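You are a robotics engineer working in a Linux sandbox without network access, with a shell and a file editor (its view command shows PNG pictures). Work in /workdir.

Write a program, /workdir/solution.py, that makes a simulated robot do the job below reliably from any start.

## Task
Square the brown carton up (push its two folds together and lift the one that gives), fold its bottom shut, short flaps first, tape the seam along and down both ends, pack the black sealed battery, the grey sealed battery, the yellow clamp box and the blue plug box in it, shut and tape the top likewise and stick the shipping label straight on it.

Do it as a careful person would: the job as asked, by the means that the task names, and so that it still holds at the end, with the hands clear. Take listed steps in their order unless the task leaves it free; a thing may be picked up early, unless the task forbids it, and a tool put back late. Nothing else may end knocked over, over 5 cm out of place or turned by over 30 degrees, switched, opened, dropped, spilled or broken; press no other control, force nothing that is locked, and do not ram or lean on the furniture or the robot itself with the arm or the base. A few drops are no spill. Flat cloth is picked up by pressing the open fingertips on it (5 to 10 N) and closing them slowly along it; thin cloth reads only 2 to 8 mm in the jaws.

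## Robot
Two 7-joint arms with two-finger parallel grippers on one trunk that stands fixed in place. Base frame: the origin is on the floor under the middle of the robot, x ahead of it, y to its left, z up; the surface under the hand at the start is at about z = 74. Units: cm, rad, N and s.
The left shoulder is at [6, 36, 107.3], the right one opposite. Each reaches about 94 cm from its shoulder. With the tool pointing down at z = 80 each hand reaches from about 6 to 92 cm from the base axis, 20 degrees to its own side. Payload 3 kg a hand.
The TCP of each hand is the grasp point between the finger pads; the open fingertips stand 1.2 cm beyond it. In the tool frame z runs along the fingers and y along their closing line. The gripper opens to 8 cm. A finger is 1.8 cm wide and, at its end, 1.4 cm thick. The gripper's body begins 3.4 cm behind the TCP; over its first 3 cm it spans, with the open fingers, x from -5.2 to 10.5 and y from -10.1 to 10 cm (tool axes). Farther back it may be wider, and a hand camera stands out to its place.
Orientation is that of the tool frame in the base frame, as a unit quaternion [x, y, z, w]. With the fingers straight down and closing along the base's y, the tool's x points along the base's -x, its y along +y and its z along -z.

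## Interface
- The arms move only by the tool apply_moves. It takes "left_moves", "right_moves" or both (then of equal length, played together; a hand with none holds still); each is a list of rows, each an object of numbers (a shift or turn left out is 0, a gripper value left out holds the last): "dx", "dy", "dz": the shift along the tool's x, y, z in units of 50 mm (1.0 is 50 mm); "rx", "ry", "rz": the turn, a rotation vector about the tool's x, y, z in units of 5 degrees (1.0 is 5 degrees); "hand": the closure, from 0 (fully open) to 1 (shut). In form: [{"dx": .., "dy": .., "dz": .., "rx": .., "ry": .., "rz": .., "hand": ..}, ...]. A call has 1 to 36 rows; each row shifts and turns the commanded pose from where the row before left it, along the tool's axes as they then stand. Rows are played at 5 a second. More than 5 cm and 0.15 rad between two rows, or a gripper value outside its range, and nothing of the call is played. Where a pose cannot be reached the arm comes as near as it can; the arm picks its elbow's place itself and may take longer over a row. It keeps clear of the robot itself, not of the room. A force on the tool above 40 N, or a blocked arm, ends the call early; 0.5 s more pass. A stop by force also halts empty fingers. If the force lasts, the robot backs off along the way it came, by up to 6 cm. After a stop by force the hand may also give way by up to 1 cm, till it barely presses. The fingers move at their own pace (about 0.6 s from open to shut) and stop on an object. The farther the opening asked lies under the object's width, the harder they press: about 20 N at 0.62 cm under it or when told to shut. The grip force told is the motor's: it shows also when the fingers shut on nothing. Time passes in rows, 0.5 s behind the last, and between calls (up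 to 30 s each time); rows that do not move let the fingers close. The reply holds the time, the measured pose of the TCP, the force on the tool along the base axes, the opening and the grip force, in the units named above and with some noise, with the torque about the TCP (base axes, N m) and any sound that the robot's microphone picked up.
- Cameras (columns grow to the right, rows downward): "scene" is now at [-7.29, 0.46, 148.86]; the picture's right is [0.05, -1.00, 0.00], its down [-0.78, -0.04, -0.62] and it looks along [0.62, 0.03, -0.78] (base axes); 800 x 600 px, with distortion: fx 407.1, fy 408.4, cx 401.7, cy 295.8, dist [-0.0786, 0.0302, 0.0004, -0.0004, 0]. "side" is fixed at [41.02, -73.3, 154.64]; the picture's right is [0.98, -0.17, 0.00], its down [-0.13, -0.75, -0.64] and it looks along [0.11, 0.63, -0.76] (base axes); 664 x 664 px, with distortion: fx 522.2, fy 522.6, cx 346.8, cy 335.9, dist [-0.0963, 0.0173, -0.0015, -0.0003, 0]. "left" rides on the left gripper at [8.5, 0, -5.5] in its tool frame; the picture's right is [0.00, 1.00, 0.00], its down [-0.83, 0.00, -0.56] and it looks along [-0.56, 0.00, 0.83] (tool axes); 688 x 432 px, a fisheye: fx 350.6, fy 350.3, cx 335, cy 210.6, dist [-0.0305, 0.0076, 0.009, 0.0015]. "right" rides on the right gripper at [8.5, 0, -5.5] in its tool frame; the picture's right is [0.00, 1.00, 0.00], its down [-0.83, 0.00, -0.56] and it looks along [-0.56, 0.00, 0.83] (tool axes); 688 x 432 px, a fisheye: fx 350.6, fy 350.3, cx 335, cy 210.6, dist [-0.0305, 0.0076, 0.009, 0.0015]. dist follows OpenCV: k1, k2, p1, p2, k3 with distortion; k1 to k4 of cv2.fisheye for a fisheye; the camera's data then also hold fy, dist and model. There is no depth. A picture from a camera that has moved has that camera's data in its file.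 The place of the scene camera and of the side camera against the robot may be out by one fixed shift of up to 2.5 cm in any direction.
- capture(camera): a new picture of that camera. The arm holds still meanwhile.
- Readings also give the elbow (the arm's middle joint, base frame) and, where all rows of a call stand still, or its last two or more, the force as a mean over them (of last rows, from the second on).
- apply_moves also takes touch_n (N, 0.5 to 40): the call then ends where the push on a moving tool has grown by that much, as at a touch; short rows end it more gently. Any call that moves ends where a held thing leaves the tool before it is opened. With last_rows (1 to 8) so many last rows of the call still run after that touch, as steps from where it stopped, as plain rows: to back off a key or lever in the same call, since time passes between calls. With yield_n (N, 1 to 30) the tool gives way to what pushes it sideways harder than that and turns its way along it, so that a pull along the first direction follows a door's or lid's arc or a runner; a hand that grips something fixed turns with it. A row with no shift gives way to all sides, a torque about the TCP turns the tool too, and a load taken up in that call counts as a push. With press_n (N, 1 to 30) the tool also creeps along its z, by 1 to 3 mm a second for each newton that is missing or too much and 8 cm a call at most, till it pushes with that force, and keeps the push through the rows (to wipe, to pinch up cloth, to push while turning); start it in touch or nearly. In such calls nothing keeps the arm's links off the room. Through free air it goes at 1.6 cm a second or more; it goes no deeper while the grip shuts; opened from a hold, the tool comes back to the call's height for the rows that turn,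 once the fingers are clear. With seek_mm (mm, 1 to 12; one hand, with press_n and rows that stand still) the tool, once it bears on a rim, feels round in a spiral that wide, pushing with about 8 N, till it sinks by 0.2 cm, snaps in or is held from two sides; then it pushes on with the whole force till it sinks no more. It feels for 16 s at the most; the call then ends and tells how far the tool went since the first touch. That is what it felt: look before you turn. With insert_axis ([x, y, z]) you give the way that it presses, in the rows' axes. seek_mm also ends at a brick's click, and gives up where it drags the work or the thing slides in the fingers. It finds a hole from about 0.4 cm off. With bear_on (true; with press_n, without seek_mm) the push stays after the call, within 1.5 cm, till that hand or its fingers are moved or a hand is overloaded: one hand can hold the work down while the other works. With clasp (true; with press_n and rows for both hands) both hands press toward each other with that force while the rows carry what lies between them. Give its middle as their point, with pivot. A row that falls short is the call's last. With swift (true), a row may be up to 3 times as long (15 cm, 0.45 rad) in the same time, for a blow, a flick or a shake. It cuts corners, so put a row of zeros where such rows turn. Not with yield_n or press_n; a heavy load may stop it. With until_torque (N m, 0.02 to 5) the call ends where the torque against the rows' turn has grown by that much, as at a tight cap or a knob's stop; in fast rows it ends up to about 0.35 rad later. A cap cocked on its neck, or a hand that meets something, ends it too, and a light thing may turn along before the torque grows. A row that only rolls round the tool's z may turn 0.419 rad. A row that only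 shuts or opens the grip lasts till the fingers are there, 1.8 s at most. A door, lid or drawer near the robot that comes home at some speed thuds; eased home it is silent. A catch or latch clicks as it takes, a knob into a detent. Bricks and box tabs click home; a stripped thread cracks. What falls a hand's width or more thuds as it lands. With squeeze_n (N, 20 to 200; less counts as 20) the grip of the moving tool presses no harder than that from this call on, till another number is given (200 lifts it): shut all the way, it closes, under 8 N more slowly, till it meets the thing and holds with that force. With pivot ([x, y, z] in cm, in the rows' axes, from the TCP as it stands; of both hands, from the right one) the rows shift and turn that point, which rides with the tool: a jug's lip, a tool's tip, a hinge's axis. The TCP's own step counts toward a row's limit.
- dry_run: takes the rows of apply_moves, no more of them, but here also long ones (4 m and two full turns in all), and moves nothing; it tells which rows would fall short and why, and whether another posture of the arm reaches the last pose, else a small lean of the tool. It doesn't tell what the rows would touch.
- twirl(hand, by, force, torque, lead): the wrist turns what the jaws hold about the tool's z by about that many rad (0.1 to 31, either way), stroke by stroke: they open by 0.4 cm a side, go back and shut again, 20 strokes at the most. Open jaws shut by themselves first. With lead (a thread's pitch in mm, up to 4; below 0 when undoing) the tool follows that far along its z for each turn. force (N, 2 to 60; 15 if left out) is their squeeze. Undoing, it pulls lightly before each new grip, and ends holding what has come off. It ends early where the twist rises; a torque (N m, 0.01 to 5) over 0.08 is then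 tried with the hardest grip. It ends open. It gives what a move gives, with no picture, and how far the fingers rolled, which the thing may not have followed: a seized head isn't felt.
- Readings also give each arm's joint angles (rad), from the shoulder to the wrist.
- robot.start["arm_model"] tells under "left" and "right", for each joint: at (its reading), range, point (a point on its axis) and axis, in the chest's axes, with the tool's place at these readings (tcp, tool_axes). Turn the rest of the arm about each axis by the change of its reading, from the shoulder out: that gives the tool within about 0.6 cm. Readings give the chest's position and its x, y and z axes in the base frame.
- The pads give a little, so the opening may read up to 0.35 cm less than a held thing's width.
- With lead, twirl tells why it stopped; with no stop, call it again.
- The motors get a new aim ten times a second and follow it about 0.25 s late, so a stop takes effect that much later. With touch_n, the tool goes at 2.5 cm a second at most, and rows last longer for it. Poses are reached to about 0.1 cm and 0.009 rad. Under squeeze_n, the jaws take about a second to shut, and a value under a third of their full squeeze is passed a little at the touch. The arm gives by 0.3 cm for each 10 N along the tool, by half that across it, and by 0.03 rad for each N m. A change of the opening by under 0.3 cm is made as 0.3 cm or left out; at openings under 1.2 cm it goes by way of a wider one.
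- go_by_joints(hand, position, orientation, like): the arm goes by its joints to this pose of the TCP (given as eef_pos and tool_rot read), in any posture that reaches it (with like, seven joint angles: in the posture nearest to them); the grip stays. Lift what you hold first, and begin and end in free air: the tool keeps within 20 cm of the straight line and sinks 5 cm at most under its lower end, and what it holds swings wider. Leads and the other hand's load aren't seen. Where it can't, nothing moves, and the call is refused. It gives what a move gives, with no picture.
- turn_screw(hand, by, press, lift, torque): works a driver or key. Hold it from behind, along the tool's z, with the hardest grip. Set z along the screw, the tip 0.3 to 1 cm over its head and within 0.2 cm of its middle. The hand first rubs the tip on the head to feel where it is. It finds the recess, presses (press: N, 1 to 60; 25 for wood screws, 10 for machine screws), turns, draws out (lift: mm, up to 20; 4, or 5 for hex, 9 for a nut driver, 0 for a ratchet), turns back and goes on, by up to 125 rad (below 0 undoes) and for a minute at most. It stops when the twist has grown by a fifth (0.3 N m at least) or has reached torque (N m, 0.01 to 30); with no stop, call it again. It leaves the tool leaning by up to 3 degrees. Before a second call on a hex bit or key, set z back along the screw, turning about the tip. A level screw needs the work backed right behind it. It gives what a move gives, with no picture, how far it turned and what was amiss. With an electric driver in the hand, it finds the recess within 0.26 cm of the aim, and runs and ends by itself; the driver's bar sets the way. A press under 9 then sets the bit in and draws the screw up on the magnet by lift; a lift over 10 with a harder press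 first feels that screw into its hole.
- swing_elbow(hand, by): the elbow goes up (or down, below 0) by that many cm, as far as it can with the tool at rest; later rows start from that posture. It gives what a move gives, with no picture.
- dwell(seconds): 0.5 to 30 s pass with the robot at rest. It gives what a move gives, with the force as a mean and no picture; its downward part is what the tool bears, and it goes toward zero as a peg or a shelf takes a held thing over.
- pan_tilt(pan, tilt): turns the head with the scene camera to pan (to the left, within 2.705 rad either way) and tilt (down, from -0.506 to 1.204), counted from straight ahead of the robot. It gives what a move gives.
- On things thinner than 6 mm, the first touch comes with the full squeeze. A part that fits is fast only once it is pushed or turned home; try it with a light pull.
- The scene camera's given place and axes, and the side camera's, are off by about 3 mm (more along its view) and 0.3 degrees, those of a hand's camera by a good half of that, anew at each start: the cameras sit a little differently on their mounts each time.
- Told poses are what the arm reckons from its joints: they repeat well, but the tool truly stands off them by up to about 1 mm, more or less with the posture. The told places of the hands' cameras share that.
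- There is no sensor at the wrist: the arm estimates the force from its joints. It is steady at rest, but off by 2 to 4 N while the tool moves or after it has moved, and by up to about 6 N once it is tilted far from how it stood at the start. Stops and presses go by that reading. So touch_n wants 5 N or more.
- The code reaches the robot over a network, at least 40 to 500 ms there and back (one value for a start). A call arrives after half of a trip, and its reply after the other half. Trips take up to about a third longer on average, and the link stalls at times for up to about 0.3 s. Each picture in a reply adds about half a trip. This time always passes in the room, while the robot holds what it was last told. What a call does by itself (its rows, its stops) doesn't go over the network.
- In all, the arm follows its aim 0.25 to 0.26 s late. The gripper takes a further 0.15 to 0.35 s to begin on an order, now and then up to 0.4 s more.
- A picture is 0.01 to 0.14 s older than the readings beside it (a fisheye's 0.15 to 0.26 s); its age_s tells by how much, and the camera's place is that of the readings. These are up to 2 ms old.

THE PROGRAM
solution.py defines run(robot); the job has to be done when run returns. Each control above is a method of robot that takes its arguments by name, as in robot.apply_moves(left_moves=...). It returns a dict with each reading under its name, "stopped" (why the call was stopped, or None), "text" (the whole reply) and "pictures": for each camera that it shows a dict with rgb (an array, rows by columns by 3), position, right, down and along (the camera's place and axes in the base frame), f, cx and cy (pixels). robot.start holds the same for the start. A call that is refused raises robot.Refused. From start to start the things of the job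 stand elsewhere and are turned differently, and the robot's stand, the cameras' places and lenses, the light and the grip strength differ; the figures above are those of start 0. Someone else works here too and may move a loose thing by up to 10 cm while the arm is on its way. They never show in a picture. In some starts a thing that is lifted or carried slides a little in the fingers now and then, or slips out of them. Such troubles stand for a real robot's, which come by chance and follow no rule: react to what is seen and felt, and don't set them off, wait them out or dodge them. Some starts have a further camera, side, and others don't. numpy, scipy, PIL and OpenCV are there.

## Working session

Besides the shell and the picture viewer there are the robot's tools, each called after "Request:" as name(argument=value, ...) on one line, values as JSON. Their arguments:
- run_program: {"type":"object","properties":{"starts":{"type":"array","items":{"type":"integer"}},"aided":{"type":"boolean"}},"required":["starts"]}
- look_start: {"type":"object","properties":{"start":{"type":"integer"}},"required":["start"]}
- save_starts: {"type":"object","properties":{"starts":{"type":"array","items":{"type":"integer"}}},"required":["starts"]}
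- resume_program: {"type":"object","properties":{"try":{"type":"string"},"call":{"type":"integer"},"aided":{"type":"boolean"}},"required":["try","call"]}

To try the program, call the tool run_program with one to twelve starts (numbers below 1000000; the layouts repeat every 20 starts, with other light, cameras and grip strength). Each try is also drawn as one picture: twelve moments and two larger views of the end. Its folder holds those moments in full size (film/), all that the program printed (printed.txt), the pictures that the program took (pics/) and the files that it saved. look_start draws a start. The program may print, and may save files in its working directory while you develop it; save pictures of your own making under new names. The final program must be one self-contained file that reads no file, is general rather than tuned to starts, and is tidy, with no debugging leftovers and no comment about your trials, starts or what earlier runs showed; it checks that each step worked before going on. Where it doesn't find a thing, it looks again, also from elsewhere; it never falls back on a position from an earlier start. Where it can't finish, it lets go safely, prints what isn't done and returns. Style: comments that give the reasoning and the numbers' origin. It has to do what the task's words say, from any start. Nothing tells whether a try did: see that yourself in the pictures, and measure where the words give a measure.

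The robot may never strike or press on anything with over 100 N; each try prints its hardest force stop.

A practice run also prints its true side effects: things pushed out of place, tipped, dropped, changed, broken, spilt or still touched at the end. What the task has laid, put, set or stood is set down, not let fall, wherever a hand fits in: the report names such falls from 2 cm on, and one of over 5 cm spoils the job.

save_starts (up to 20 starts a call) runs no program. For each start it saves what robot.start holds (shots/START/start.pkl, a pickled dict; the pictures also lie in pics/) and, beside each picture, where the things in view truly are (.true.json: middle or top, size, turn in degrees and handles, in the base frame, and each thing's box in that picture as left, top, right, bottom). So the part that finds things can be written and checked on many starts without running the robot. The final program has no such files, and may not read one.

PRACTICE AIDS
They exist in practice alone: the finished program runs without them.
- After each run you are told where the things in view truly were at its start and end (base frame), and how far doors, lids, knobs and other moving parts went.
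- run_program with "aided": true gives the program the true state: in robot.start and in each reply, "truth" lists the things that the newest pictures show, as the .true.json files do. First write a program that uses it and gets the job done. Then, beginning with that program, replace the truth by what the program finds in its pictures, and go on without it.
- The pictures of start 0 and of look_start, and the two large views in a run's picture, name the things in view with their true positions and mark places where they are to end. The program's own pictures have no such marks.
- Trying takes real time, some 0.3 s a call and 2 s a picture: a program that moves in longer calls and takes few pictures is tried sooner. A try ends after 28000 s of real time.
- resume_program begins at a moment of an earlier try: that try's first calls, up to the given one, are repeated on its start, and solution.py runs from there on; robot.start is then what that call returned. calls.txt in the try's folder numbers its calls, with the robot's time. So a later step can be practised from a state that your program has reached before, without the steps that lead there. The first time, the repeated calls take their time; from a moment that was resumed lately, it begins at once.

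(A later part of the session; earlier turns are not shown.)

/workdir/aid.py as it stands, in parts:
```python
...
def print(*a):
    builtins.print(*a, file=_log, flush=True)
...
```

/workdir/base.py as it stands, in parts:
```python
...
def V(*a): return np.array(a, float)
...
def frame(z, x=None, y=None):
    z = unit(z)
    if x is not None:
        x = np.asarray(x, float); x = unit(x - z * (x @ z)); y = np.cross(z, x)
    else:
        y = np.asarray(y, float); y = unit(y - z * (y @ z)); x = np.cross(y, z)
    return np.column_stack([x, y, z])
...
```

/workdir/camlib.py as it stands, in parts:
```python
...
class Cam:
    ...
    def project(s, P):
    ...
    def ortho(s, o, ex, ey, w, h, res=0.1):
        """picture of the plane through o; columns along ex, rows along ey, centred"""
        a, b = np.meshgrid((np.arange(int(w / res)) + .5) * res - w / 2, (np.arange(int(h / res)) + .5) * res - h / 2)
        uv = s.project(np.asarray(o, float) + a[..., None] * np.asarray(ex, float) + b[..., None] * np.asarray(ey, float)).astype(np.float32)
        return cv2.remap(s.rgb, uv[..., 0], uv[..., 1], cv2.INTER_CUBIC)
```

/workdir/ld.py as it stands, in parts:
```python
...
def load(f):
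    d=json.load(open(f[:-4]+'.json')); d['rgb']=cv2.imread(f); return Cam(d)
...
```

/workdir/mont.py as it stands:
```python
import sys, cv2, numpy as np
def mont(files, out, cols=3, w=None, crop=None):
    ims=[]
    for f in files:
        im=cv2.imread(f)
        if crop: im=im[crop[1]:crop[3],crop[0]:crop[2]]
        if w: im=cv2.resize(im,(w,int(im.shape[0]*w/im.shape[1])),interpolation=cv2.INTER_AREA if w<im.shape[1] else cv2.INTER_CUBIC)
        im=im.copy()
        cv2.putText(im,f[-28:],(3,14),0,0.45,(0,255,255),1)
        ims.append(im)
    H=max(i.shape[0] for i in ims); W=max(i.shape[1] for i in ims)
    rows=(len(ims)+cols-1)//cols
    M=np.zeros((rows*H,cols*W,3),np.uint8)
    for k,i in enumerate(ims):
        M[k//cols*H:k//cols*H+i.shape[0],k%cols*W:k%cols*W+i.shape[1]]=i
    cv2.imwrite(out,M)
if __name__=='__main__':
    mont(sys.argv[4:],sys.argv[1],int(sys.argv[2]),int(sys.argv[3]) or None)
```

View /workdir/v/a.png

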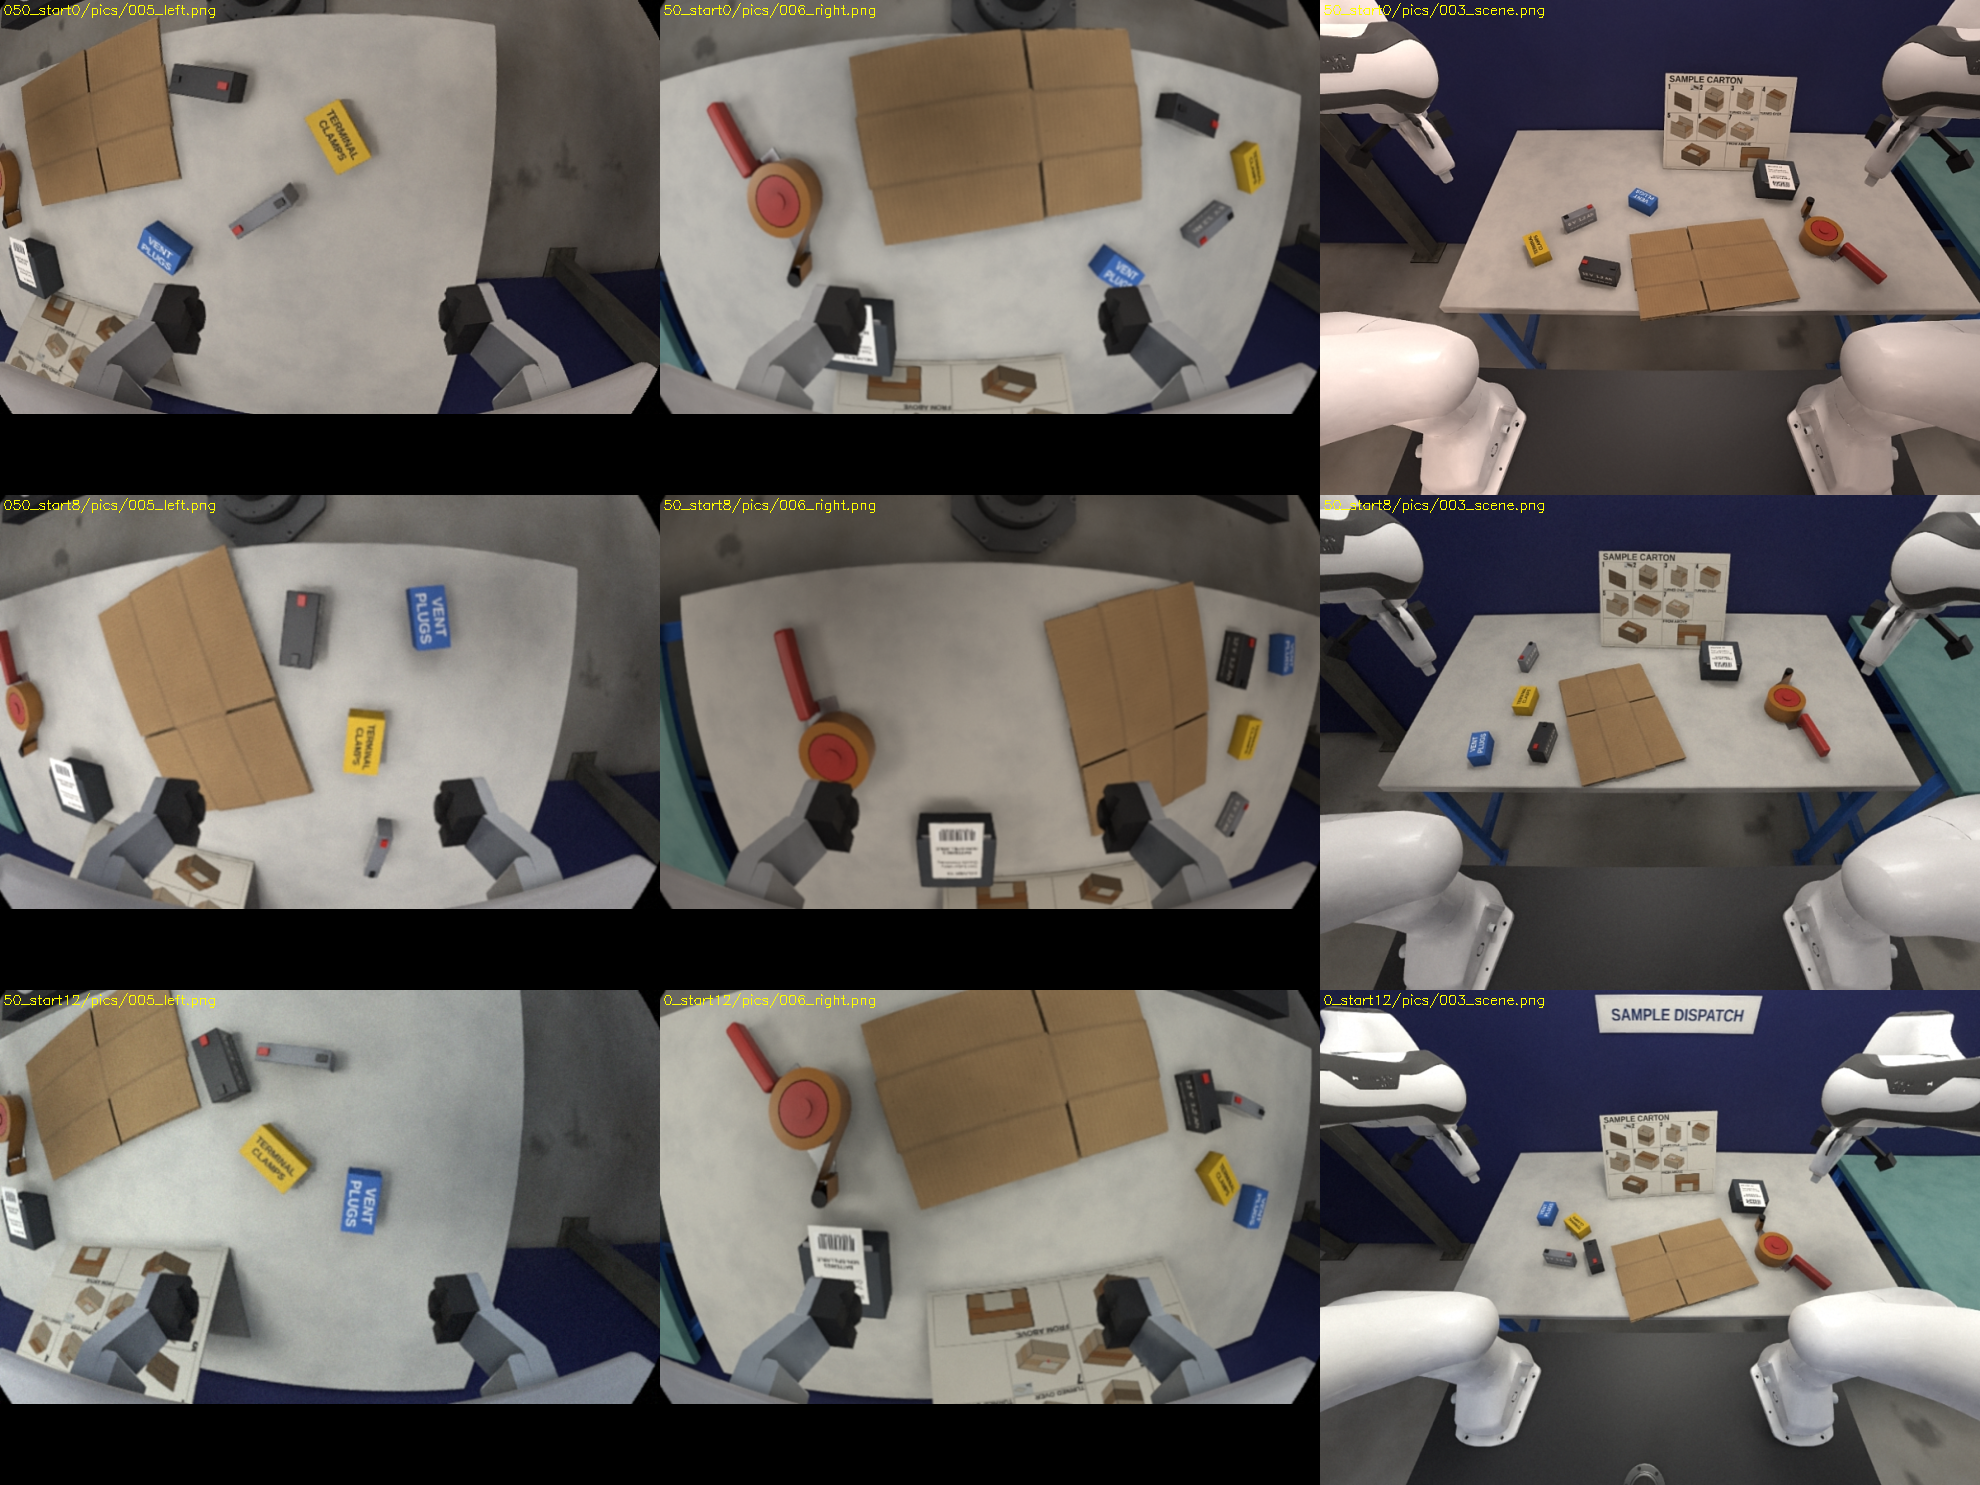

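```bash
cd /workdir; cat > sv.py <<'E'
import json,glob,cv2,numpy as np,os
from base import *
from camlib import Cam
def pic(f):
    d=json.load(open(f[:-4]+'.json')); d['rgb']=cv2.imread(f)[...,::-1].copy(); return d
def truth(run):
    o={}
    for f in glob.glob(run+'/pics/*.true.json'): pass
    for k,v in json.load(open(run+'/truth.json')).items():
        for t in v or []: o[t['name']]=t
    return o
RUNS=sorted(glob.glob('runs/050_*'),key=lambda s:int(s.split('start')[1]))
def yawv(d): return V(math.cos(math.radians(d)), math.sin(math.radians(d)), 0)
E
cat > t5.py <<'E'
from sv import *
res={}
for run in RUNS:
    T=truth(run)
    for n in ('003_scene','005_left','006_right','009_left','010_right'):
        d=pic(run+'/pics/'+n+'.png'); c=Cam(d); L=np.log(cv2.GaussianBlur(d['rgb'].astype(np.float32),(0,0),1)+4)
        def samp(P):
            uv=np.round(c.project(P)).astype(int); ok=(uv[:,0]>0)&(uv[:,1]>0)&(uv[:,0]<L.shape[1])&(uv[:,1]<(L.shape[0] if 'sc' in n else 280)); return L[uv[ok,1],uv[ok,0]]
        g=np.mgrid[38:90:1,-50:50:1].reshape(2,-1).T; S=samp(np.c_[g,np.full(len(g),74)]); S=S[np.ptp(S,axis=1)<.25]; S=S[S.mean(1)>np.percentile(S.mean(1),40)]; w=np.median(S,0)
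        res.setdefault(('table',n[4]),[]).append([w.mean(),w[0]-w[1],w[1]-w[2]])
        if 'sc' in n: continue
        for k in ('black sealed battery','grey sealed battery','yellow clamp box','blue plug box','brown carton back wall','red tape gun'):
            if k not in T: continue
            t=T[k]; p=V(*t['centre'])
            if 'gun' in k: G=frame(Z,x=yawv(t['yaw'])); sets={'handle':[p+G@V(x,-1.83,1.4) for x in range(-12,-4)],'roll':[p+G@V(3.73+4.4*np.cos(a),.97+4.4*np.sin(a),2.5) for a in range(12)],'hub':[p+G@V(3.73+2.4*np.cos(a),.97+2.4*np.sin(a),2.9) for a in range(12)]}
            elif 'wall' in k: sets={k:[p+V(a,b,0) for a in range(-4,5) for b in range(-4,5)]}
            else: u=yawv(t['yaw']); v=np.cross(Z,u); sets={k:[p+t['size'][2]/2*Z+u*a*t['size'][0]+v*b*t['size'][1] for a in np.linspace(-.4,.4,9) for b in np.linspace(-.3,.3,5)]}
            for kk,P in sets.items():
                S=samp(np.array(P))
                if len(S)>6: s=np.median(S,0)-w; res.setdefault((kk,''),[]).append([s.mean(),s[0]-s[1],s[1]-s[2]])
for k,v in res.items(): print(k,len(v),*[np.round(np.percentile(v,q,axis=0),2) for q in (3,50,97)])
E
python3 t5.py; python3 -c "
from mont import mont
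import glob
fs=sorted(glob.glob('runs/045_start5/pics/*.png')+glob.glob('runs/042_start5/pics/*.png')+glob.glob('runs/044_start5/pics/*.png')); print(len(fs),[f[5:8]+f[-14:-4] for f in fs])"
```

```text
('table', 's') 12 [ 5.12 -0.01 -0.01] [5.21 0.04 0.06] [5.29 0.11 0.1 ]
('table', 'l') 24 [ 5.12 -0.01  0.02] [5.25 0.03 0.05] [5.5  0.09 0.08]
('black sealed battery', '') 34 [-1.37 -0.01 -0.09] [-1.13  0.   -0.06] [-0.72  0.32 -0.04]
('grey sealed battery', '') 30 [-0.68 -0.03 -0.09] [-0.39  0.01 -0.07] [-0.26  0.08 -0.06]
('yellow clamp box', '') 30 [-0.8   0.14  0.81] [-0.48  0.17  1.01] [-0.31  0.21  1.13]
('blue plug box', '') 27 [-0.45 -0.35 -0.43] [-0.28 -0.23 -0.35] [-0.13 -0.17 -0.26]
('brown carton back wall', '') 45 [-0.67  0.19  0.28] [-0.45  0.2   0.3 ] [-0.35  0.22  0.31]
('table', 'r') 24 [4.97 0.   0.02] [5.14 0.05 0.06] [5.34 0.08 0.08]
('handle', '') 14 [-0.81  0.55 -0.  ] [-0.6   0.69  0.01] [-0.37  0.84  0.04]
('roll', '') 19 [-0.82  0.25  0.2 ] [-0.6   0.34  0.45] [-0.45  0.4   0.65]
('hub', '') 19 [-0.91  0.44 -0.  ] [-0.63  0.72  0.02] [-0.54  0.88  0.11]
19 ['042/221_scene', '042s/222_side', '042/223_scene', '042s/243_left', '042/244_scene', '042s/263_left', '042/264_scene', '042s/278_left', '042/279_scene', '042s/293_left', '042s/297_left', '042/298_scene', '044/302_scene', '044/331_scene', '044s/332_side', '045s/334_side', '045/358_scene', '045s/360_left', '045s/362_left']
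```

```bash
cd /workdir; python3 -c "
from mont import mont
mont(['runs/045_start5/pics/360_left.png','runs/045_start5/pics/362_left.png','runs/042_start5/pics/297_left.png','runs/042_start5/pics/278_left.png','runs/044_start5/pics/331_scene.png','runs/045_start5/pics/358_scene.png'],'v/a.png',3,688)"
```

```text
(no output)
```

View /workdir/v/a.png

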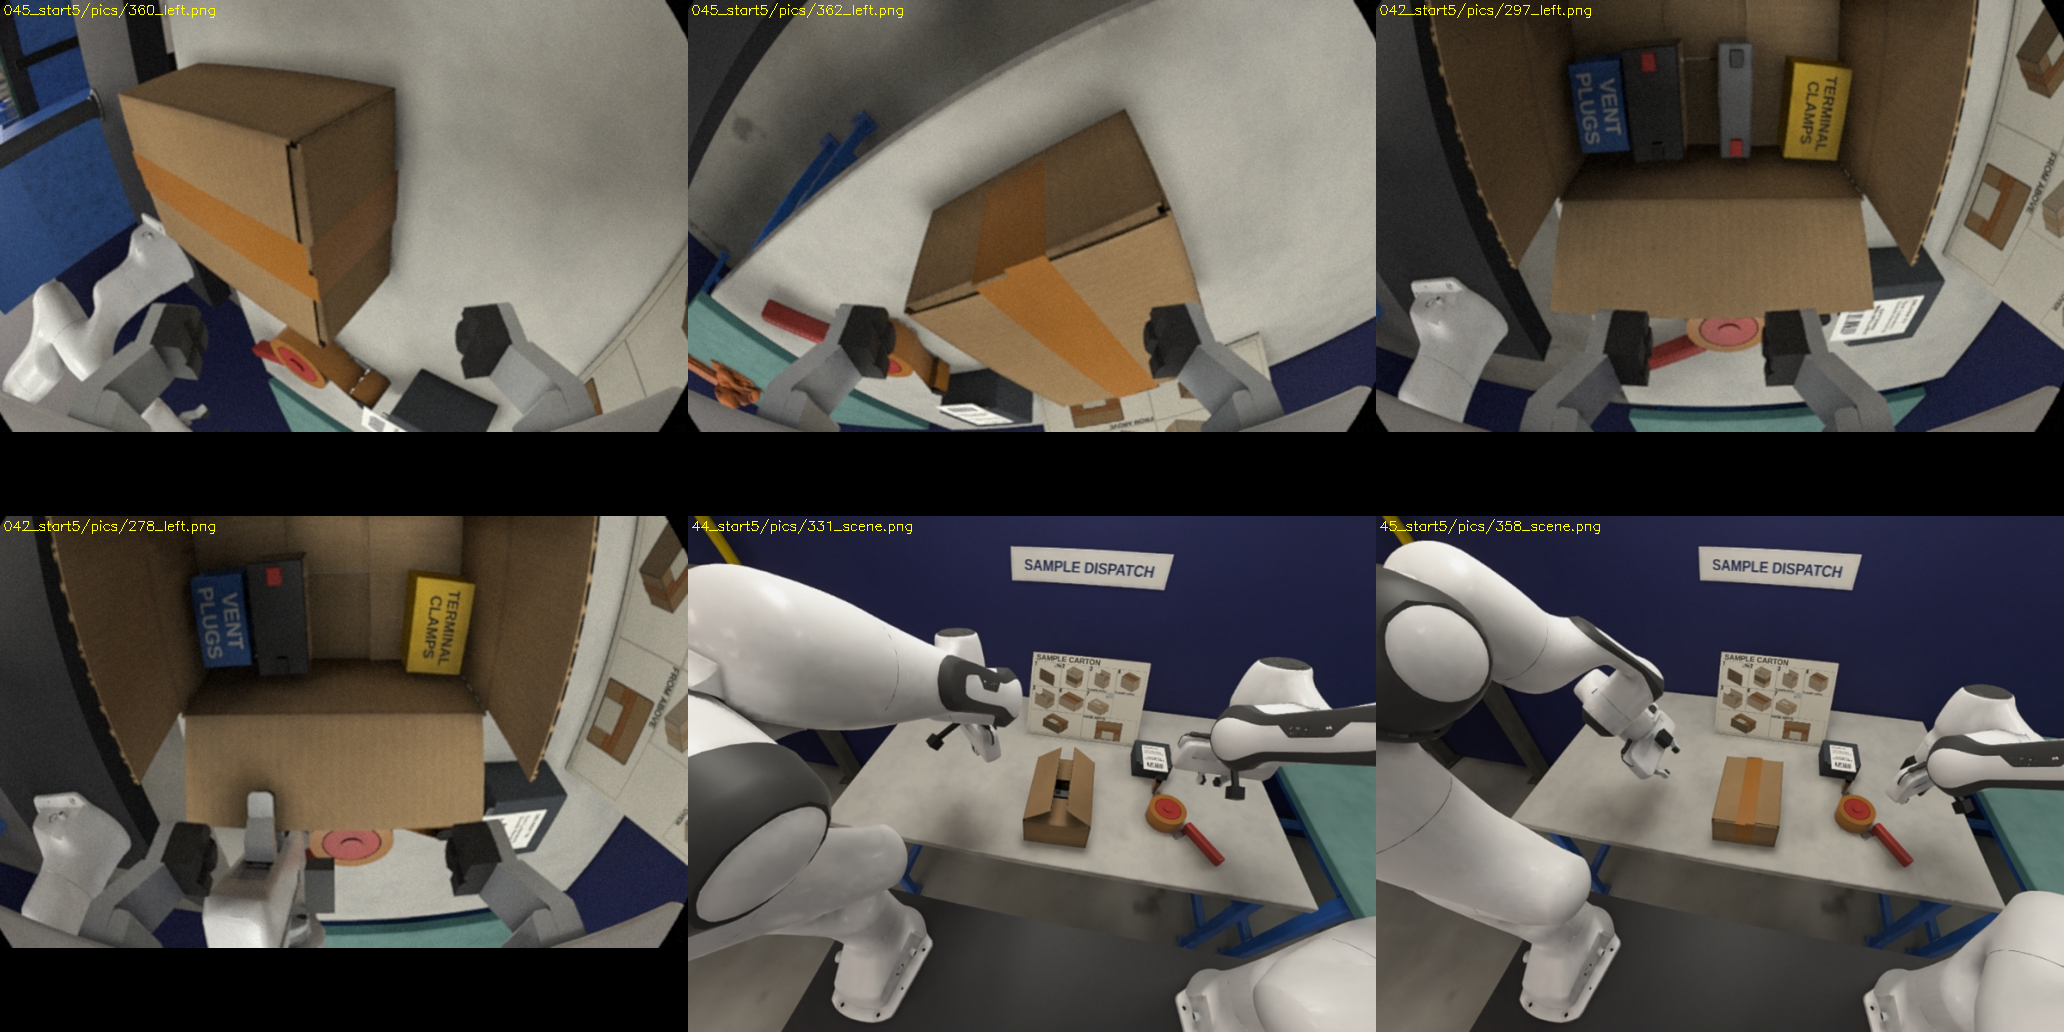

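```bash
cd /workdir; cat > t6.py <<'E'
from sv import *
ims=[]
for k in (12,1,10,8):
    run='runs/050_start%d'%k; d=pic(run+'/pics/003_scene.png'); c=Cam(d)
    o=c.ortho(V(65,0,74),-Y,-X,160,100,.25); L=np.log(cv2.GaussianBlur(o.astype(np.float32),(0,0),1.2)+4); w=np.median(L[150:300,100:540].reshape(-1,3),0); L-=np.median(L[(np.ptp(L-L[200,40:600].mean(0)*0,axis=2)<.2)&(L.mean(2)>4.9)],0)
    v=np.dstack([128+400*L.mean(2),128+1200*(L[...,1]-L[...,2]),128+1200*(L[...,0]-L[...,1])]).clip(0,255).astype(np.uint8)
    ims.append(np.hstack([o[...,::-1],np.dstack([v[...,0]]*3),np.dstack([v[...,1]]*3)]))
cv2.imwrite('v/a.png',np.vstack(ims))
E
python3 t6.py
```

```text
(no output)
```

View /workdir/v/a.png

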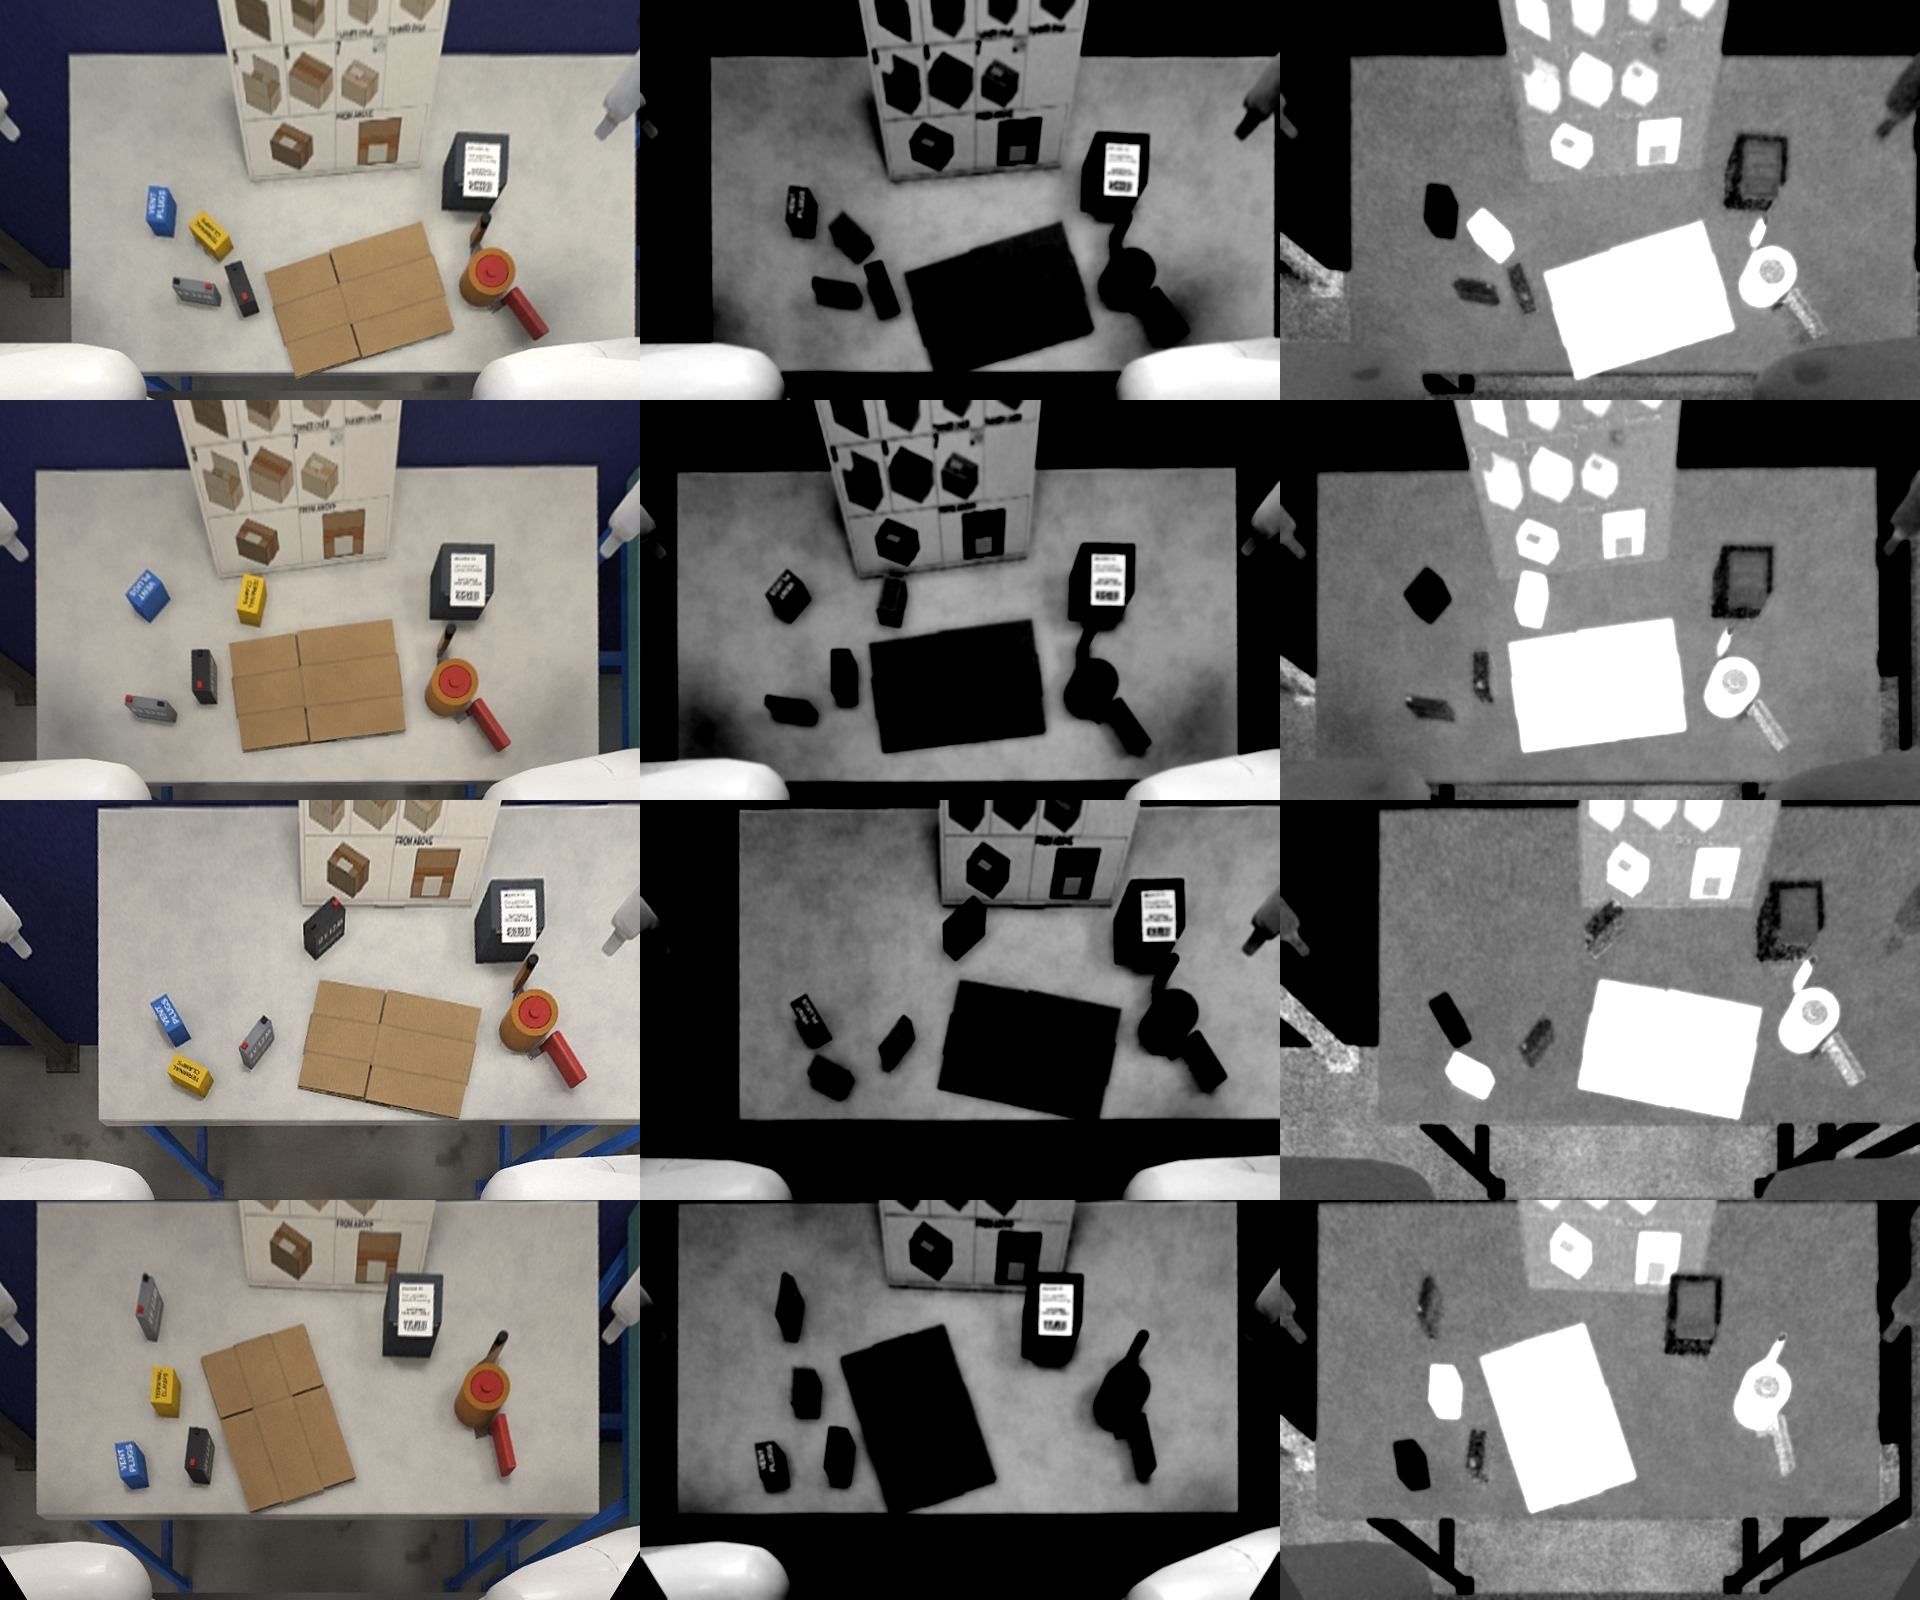

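```bash
cd /workdir; cat > t7.py <<'E'
from sv import *
def grid(o,res,step=2):
    o=np.ascontiguousarray(o[...,::-1]); h,w=o.shape[:2]
    for k in range(-30,31,step):
        x=int(w/2+k/res); y=int(h/2+k/res)
        for a in range(0,h,int(step/res)): 
            if 0<=x<w: cv2.circle(o,(x,int(h/2%(step/res))+a),1,(0,255,0) if k%10==0 else (255,255,0),-1)
    return o
ims=[]
for k in (12,2):
    run='runs/050_start%d'%k; T=truth(run); c=Cam(pic(run+'/pics/006_right.png')); g=T['red tape gun']; u=yawv(g['yaw']); v=np.cross(Z,u); p=V(*g['centre'])
    print(g, (c.p-p)@u,(c.p-p)@v)
    ims.append(np.hstack([grid(c.ortho(V(p[0],p[1],z),u,-v,36,16,.04),.04) for z in (78.5,79.6)]))
run='runs/050_start8'; T=truth(run); c=Cam(pic(run+'/pics/006_right.png')); g=T['shipping label']; u=yawv(g['yaw']); v=np.cross(Z,u); p=V(*g['centre'])
a=grid(c.ortho(p,v,u,20,16,.04),.04)
run='runs/050_start3'; T=truth(run); c=Cam(pic(run+'/pics/009_left.png')); g=T['brown carton']; u=yawv(g['yaw']); v=np.cross(Z,u); p=V(*g['centre'])
b=grid(c.ortho(p+8*u+.8*Z,u,-v,52,32,.04),.04)
out=np.zeros((1600,1800,3),np.uint8); out[:800]=np.vstack(ims); out[800:1200,:500]=a; out[800:,500:]=b
cv2.imwrite('v/a.png',out)
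E
python3 t7.py
```

```text
{'name': 'red tape gun', 'centre': [39.6, -44.1, 76.9], 'size': [30.7, 12.5, 5.8], 'yaw': 36.0, 'tilt': 0, 'foot_top_z': [74.0, 79.8], 'handles': [[33.0, -51.1, 76.9]]} 14.738354865050914 16.423650503826188
{'name': 'red tape gun', 'centre': [45.0, -32.8, 76.9], 'size': [30.7, 12.5, 5.8], 'yaw': 33.0, 'tilt': 0, 'foot_top_z': [74.0, 79.8], 'handles': [[38.1, -39.4, 76.9]]} 3.4655269883839948 10.49582405972881
```

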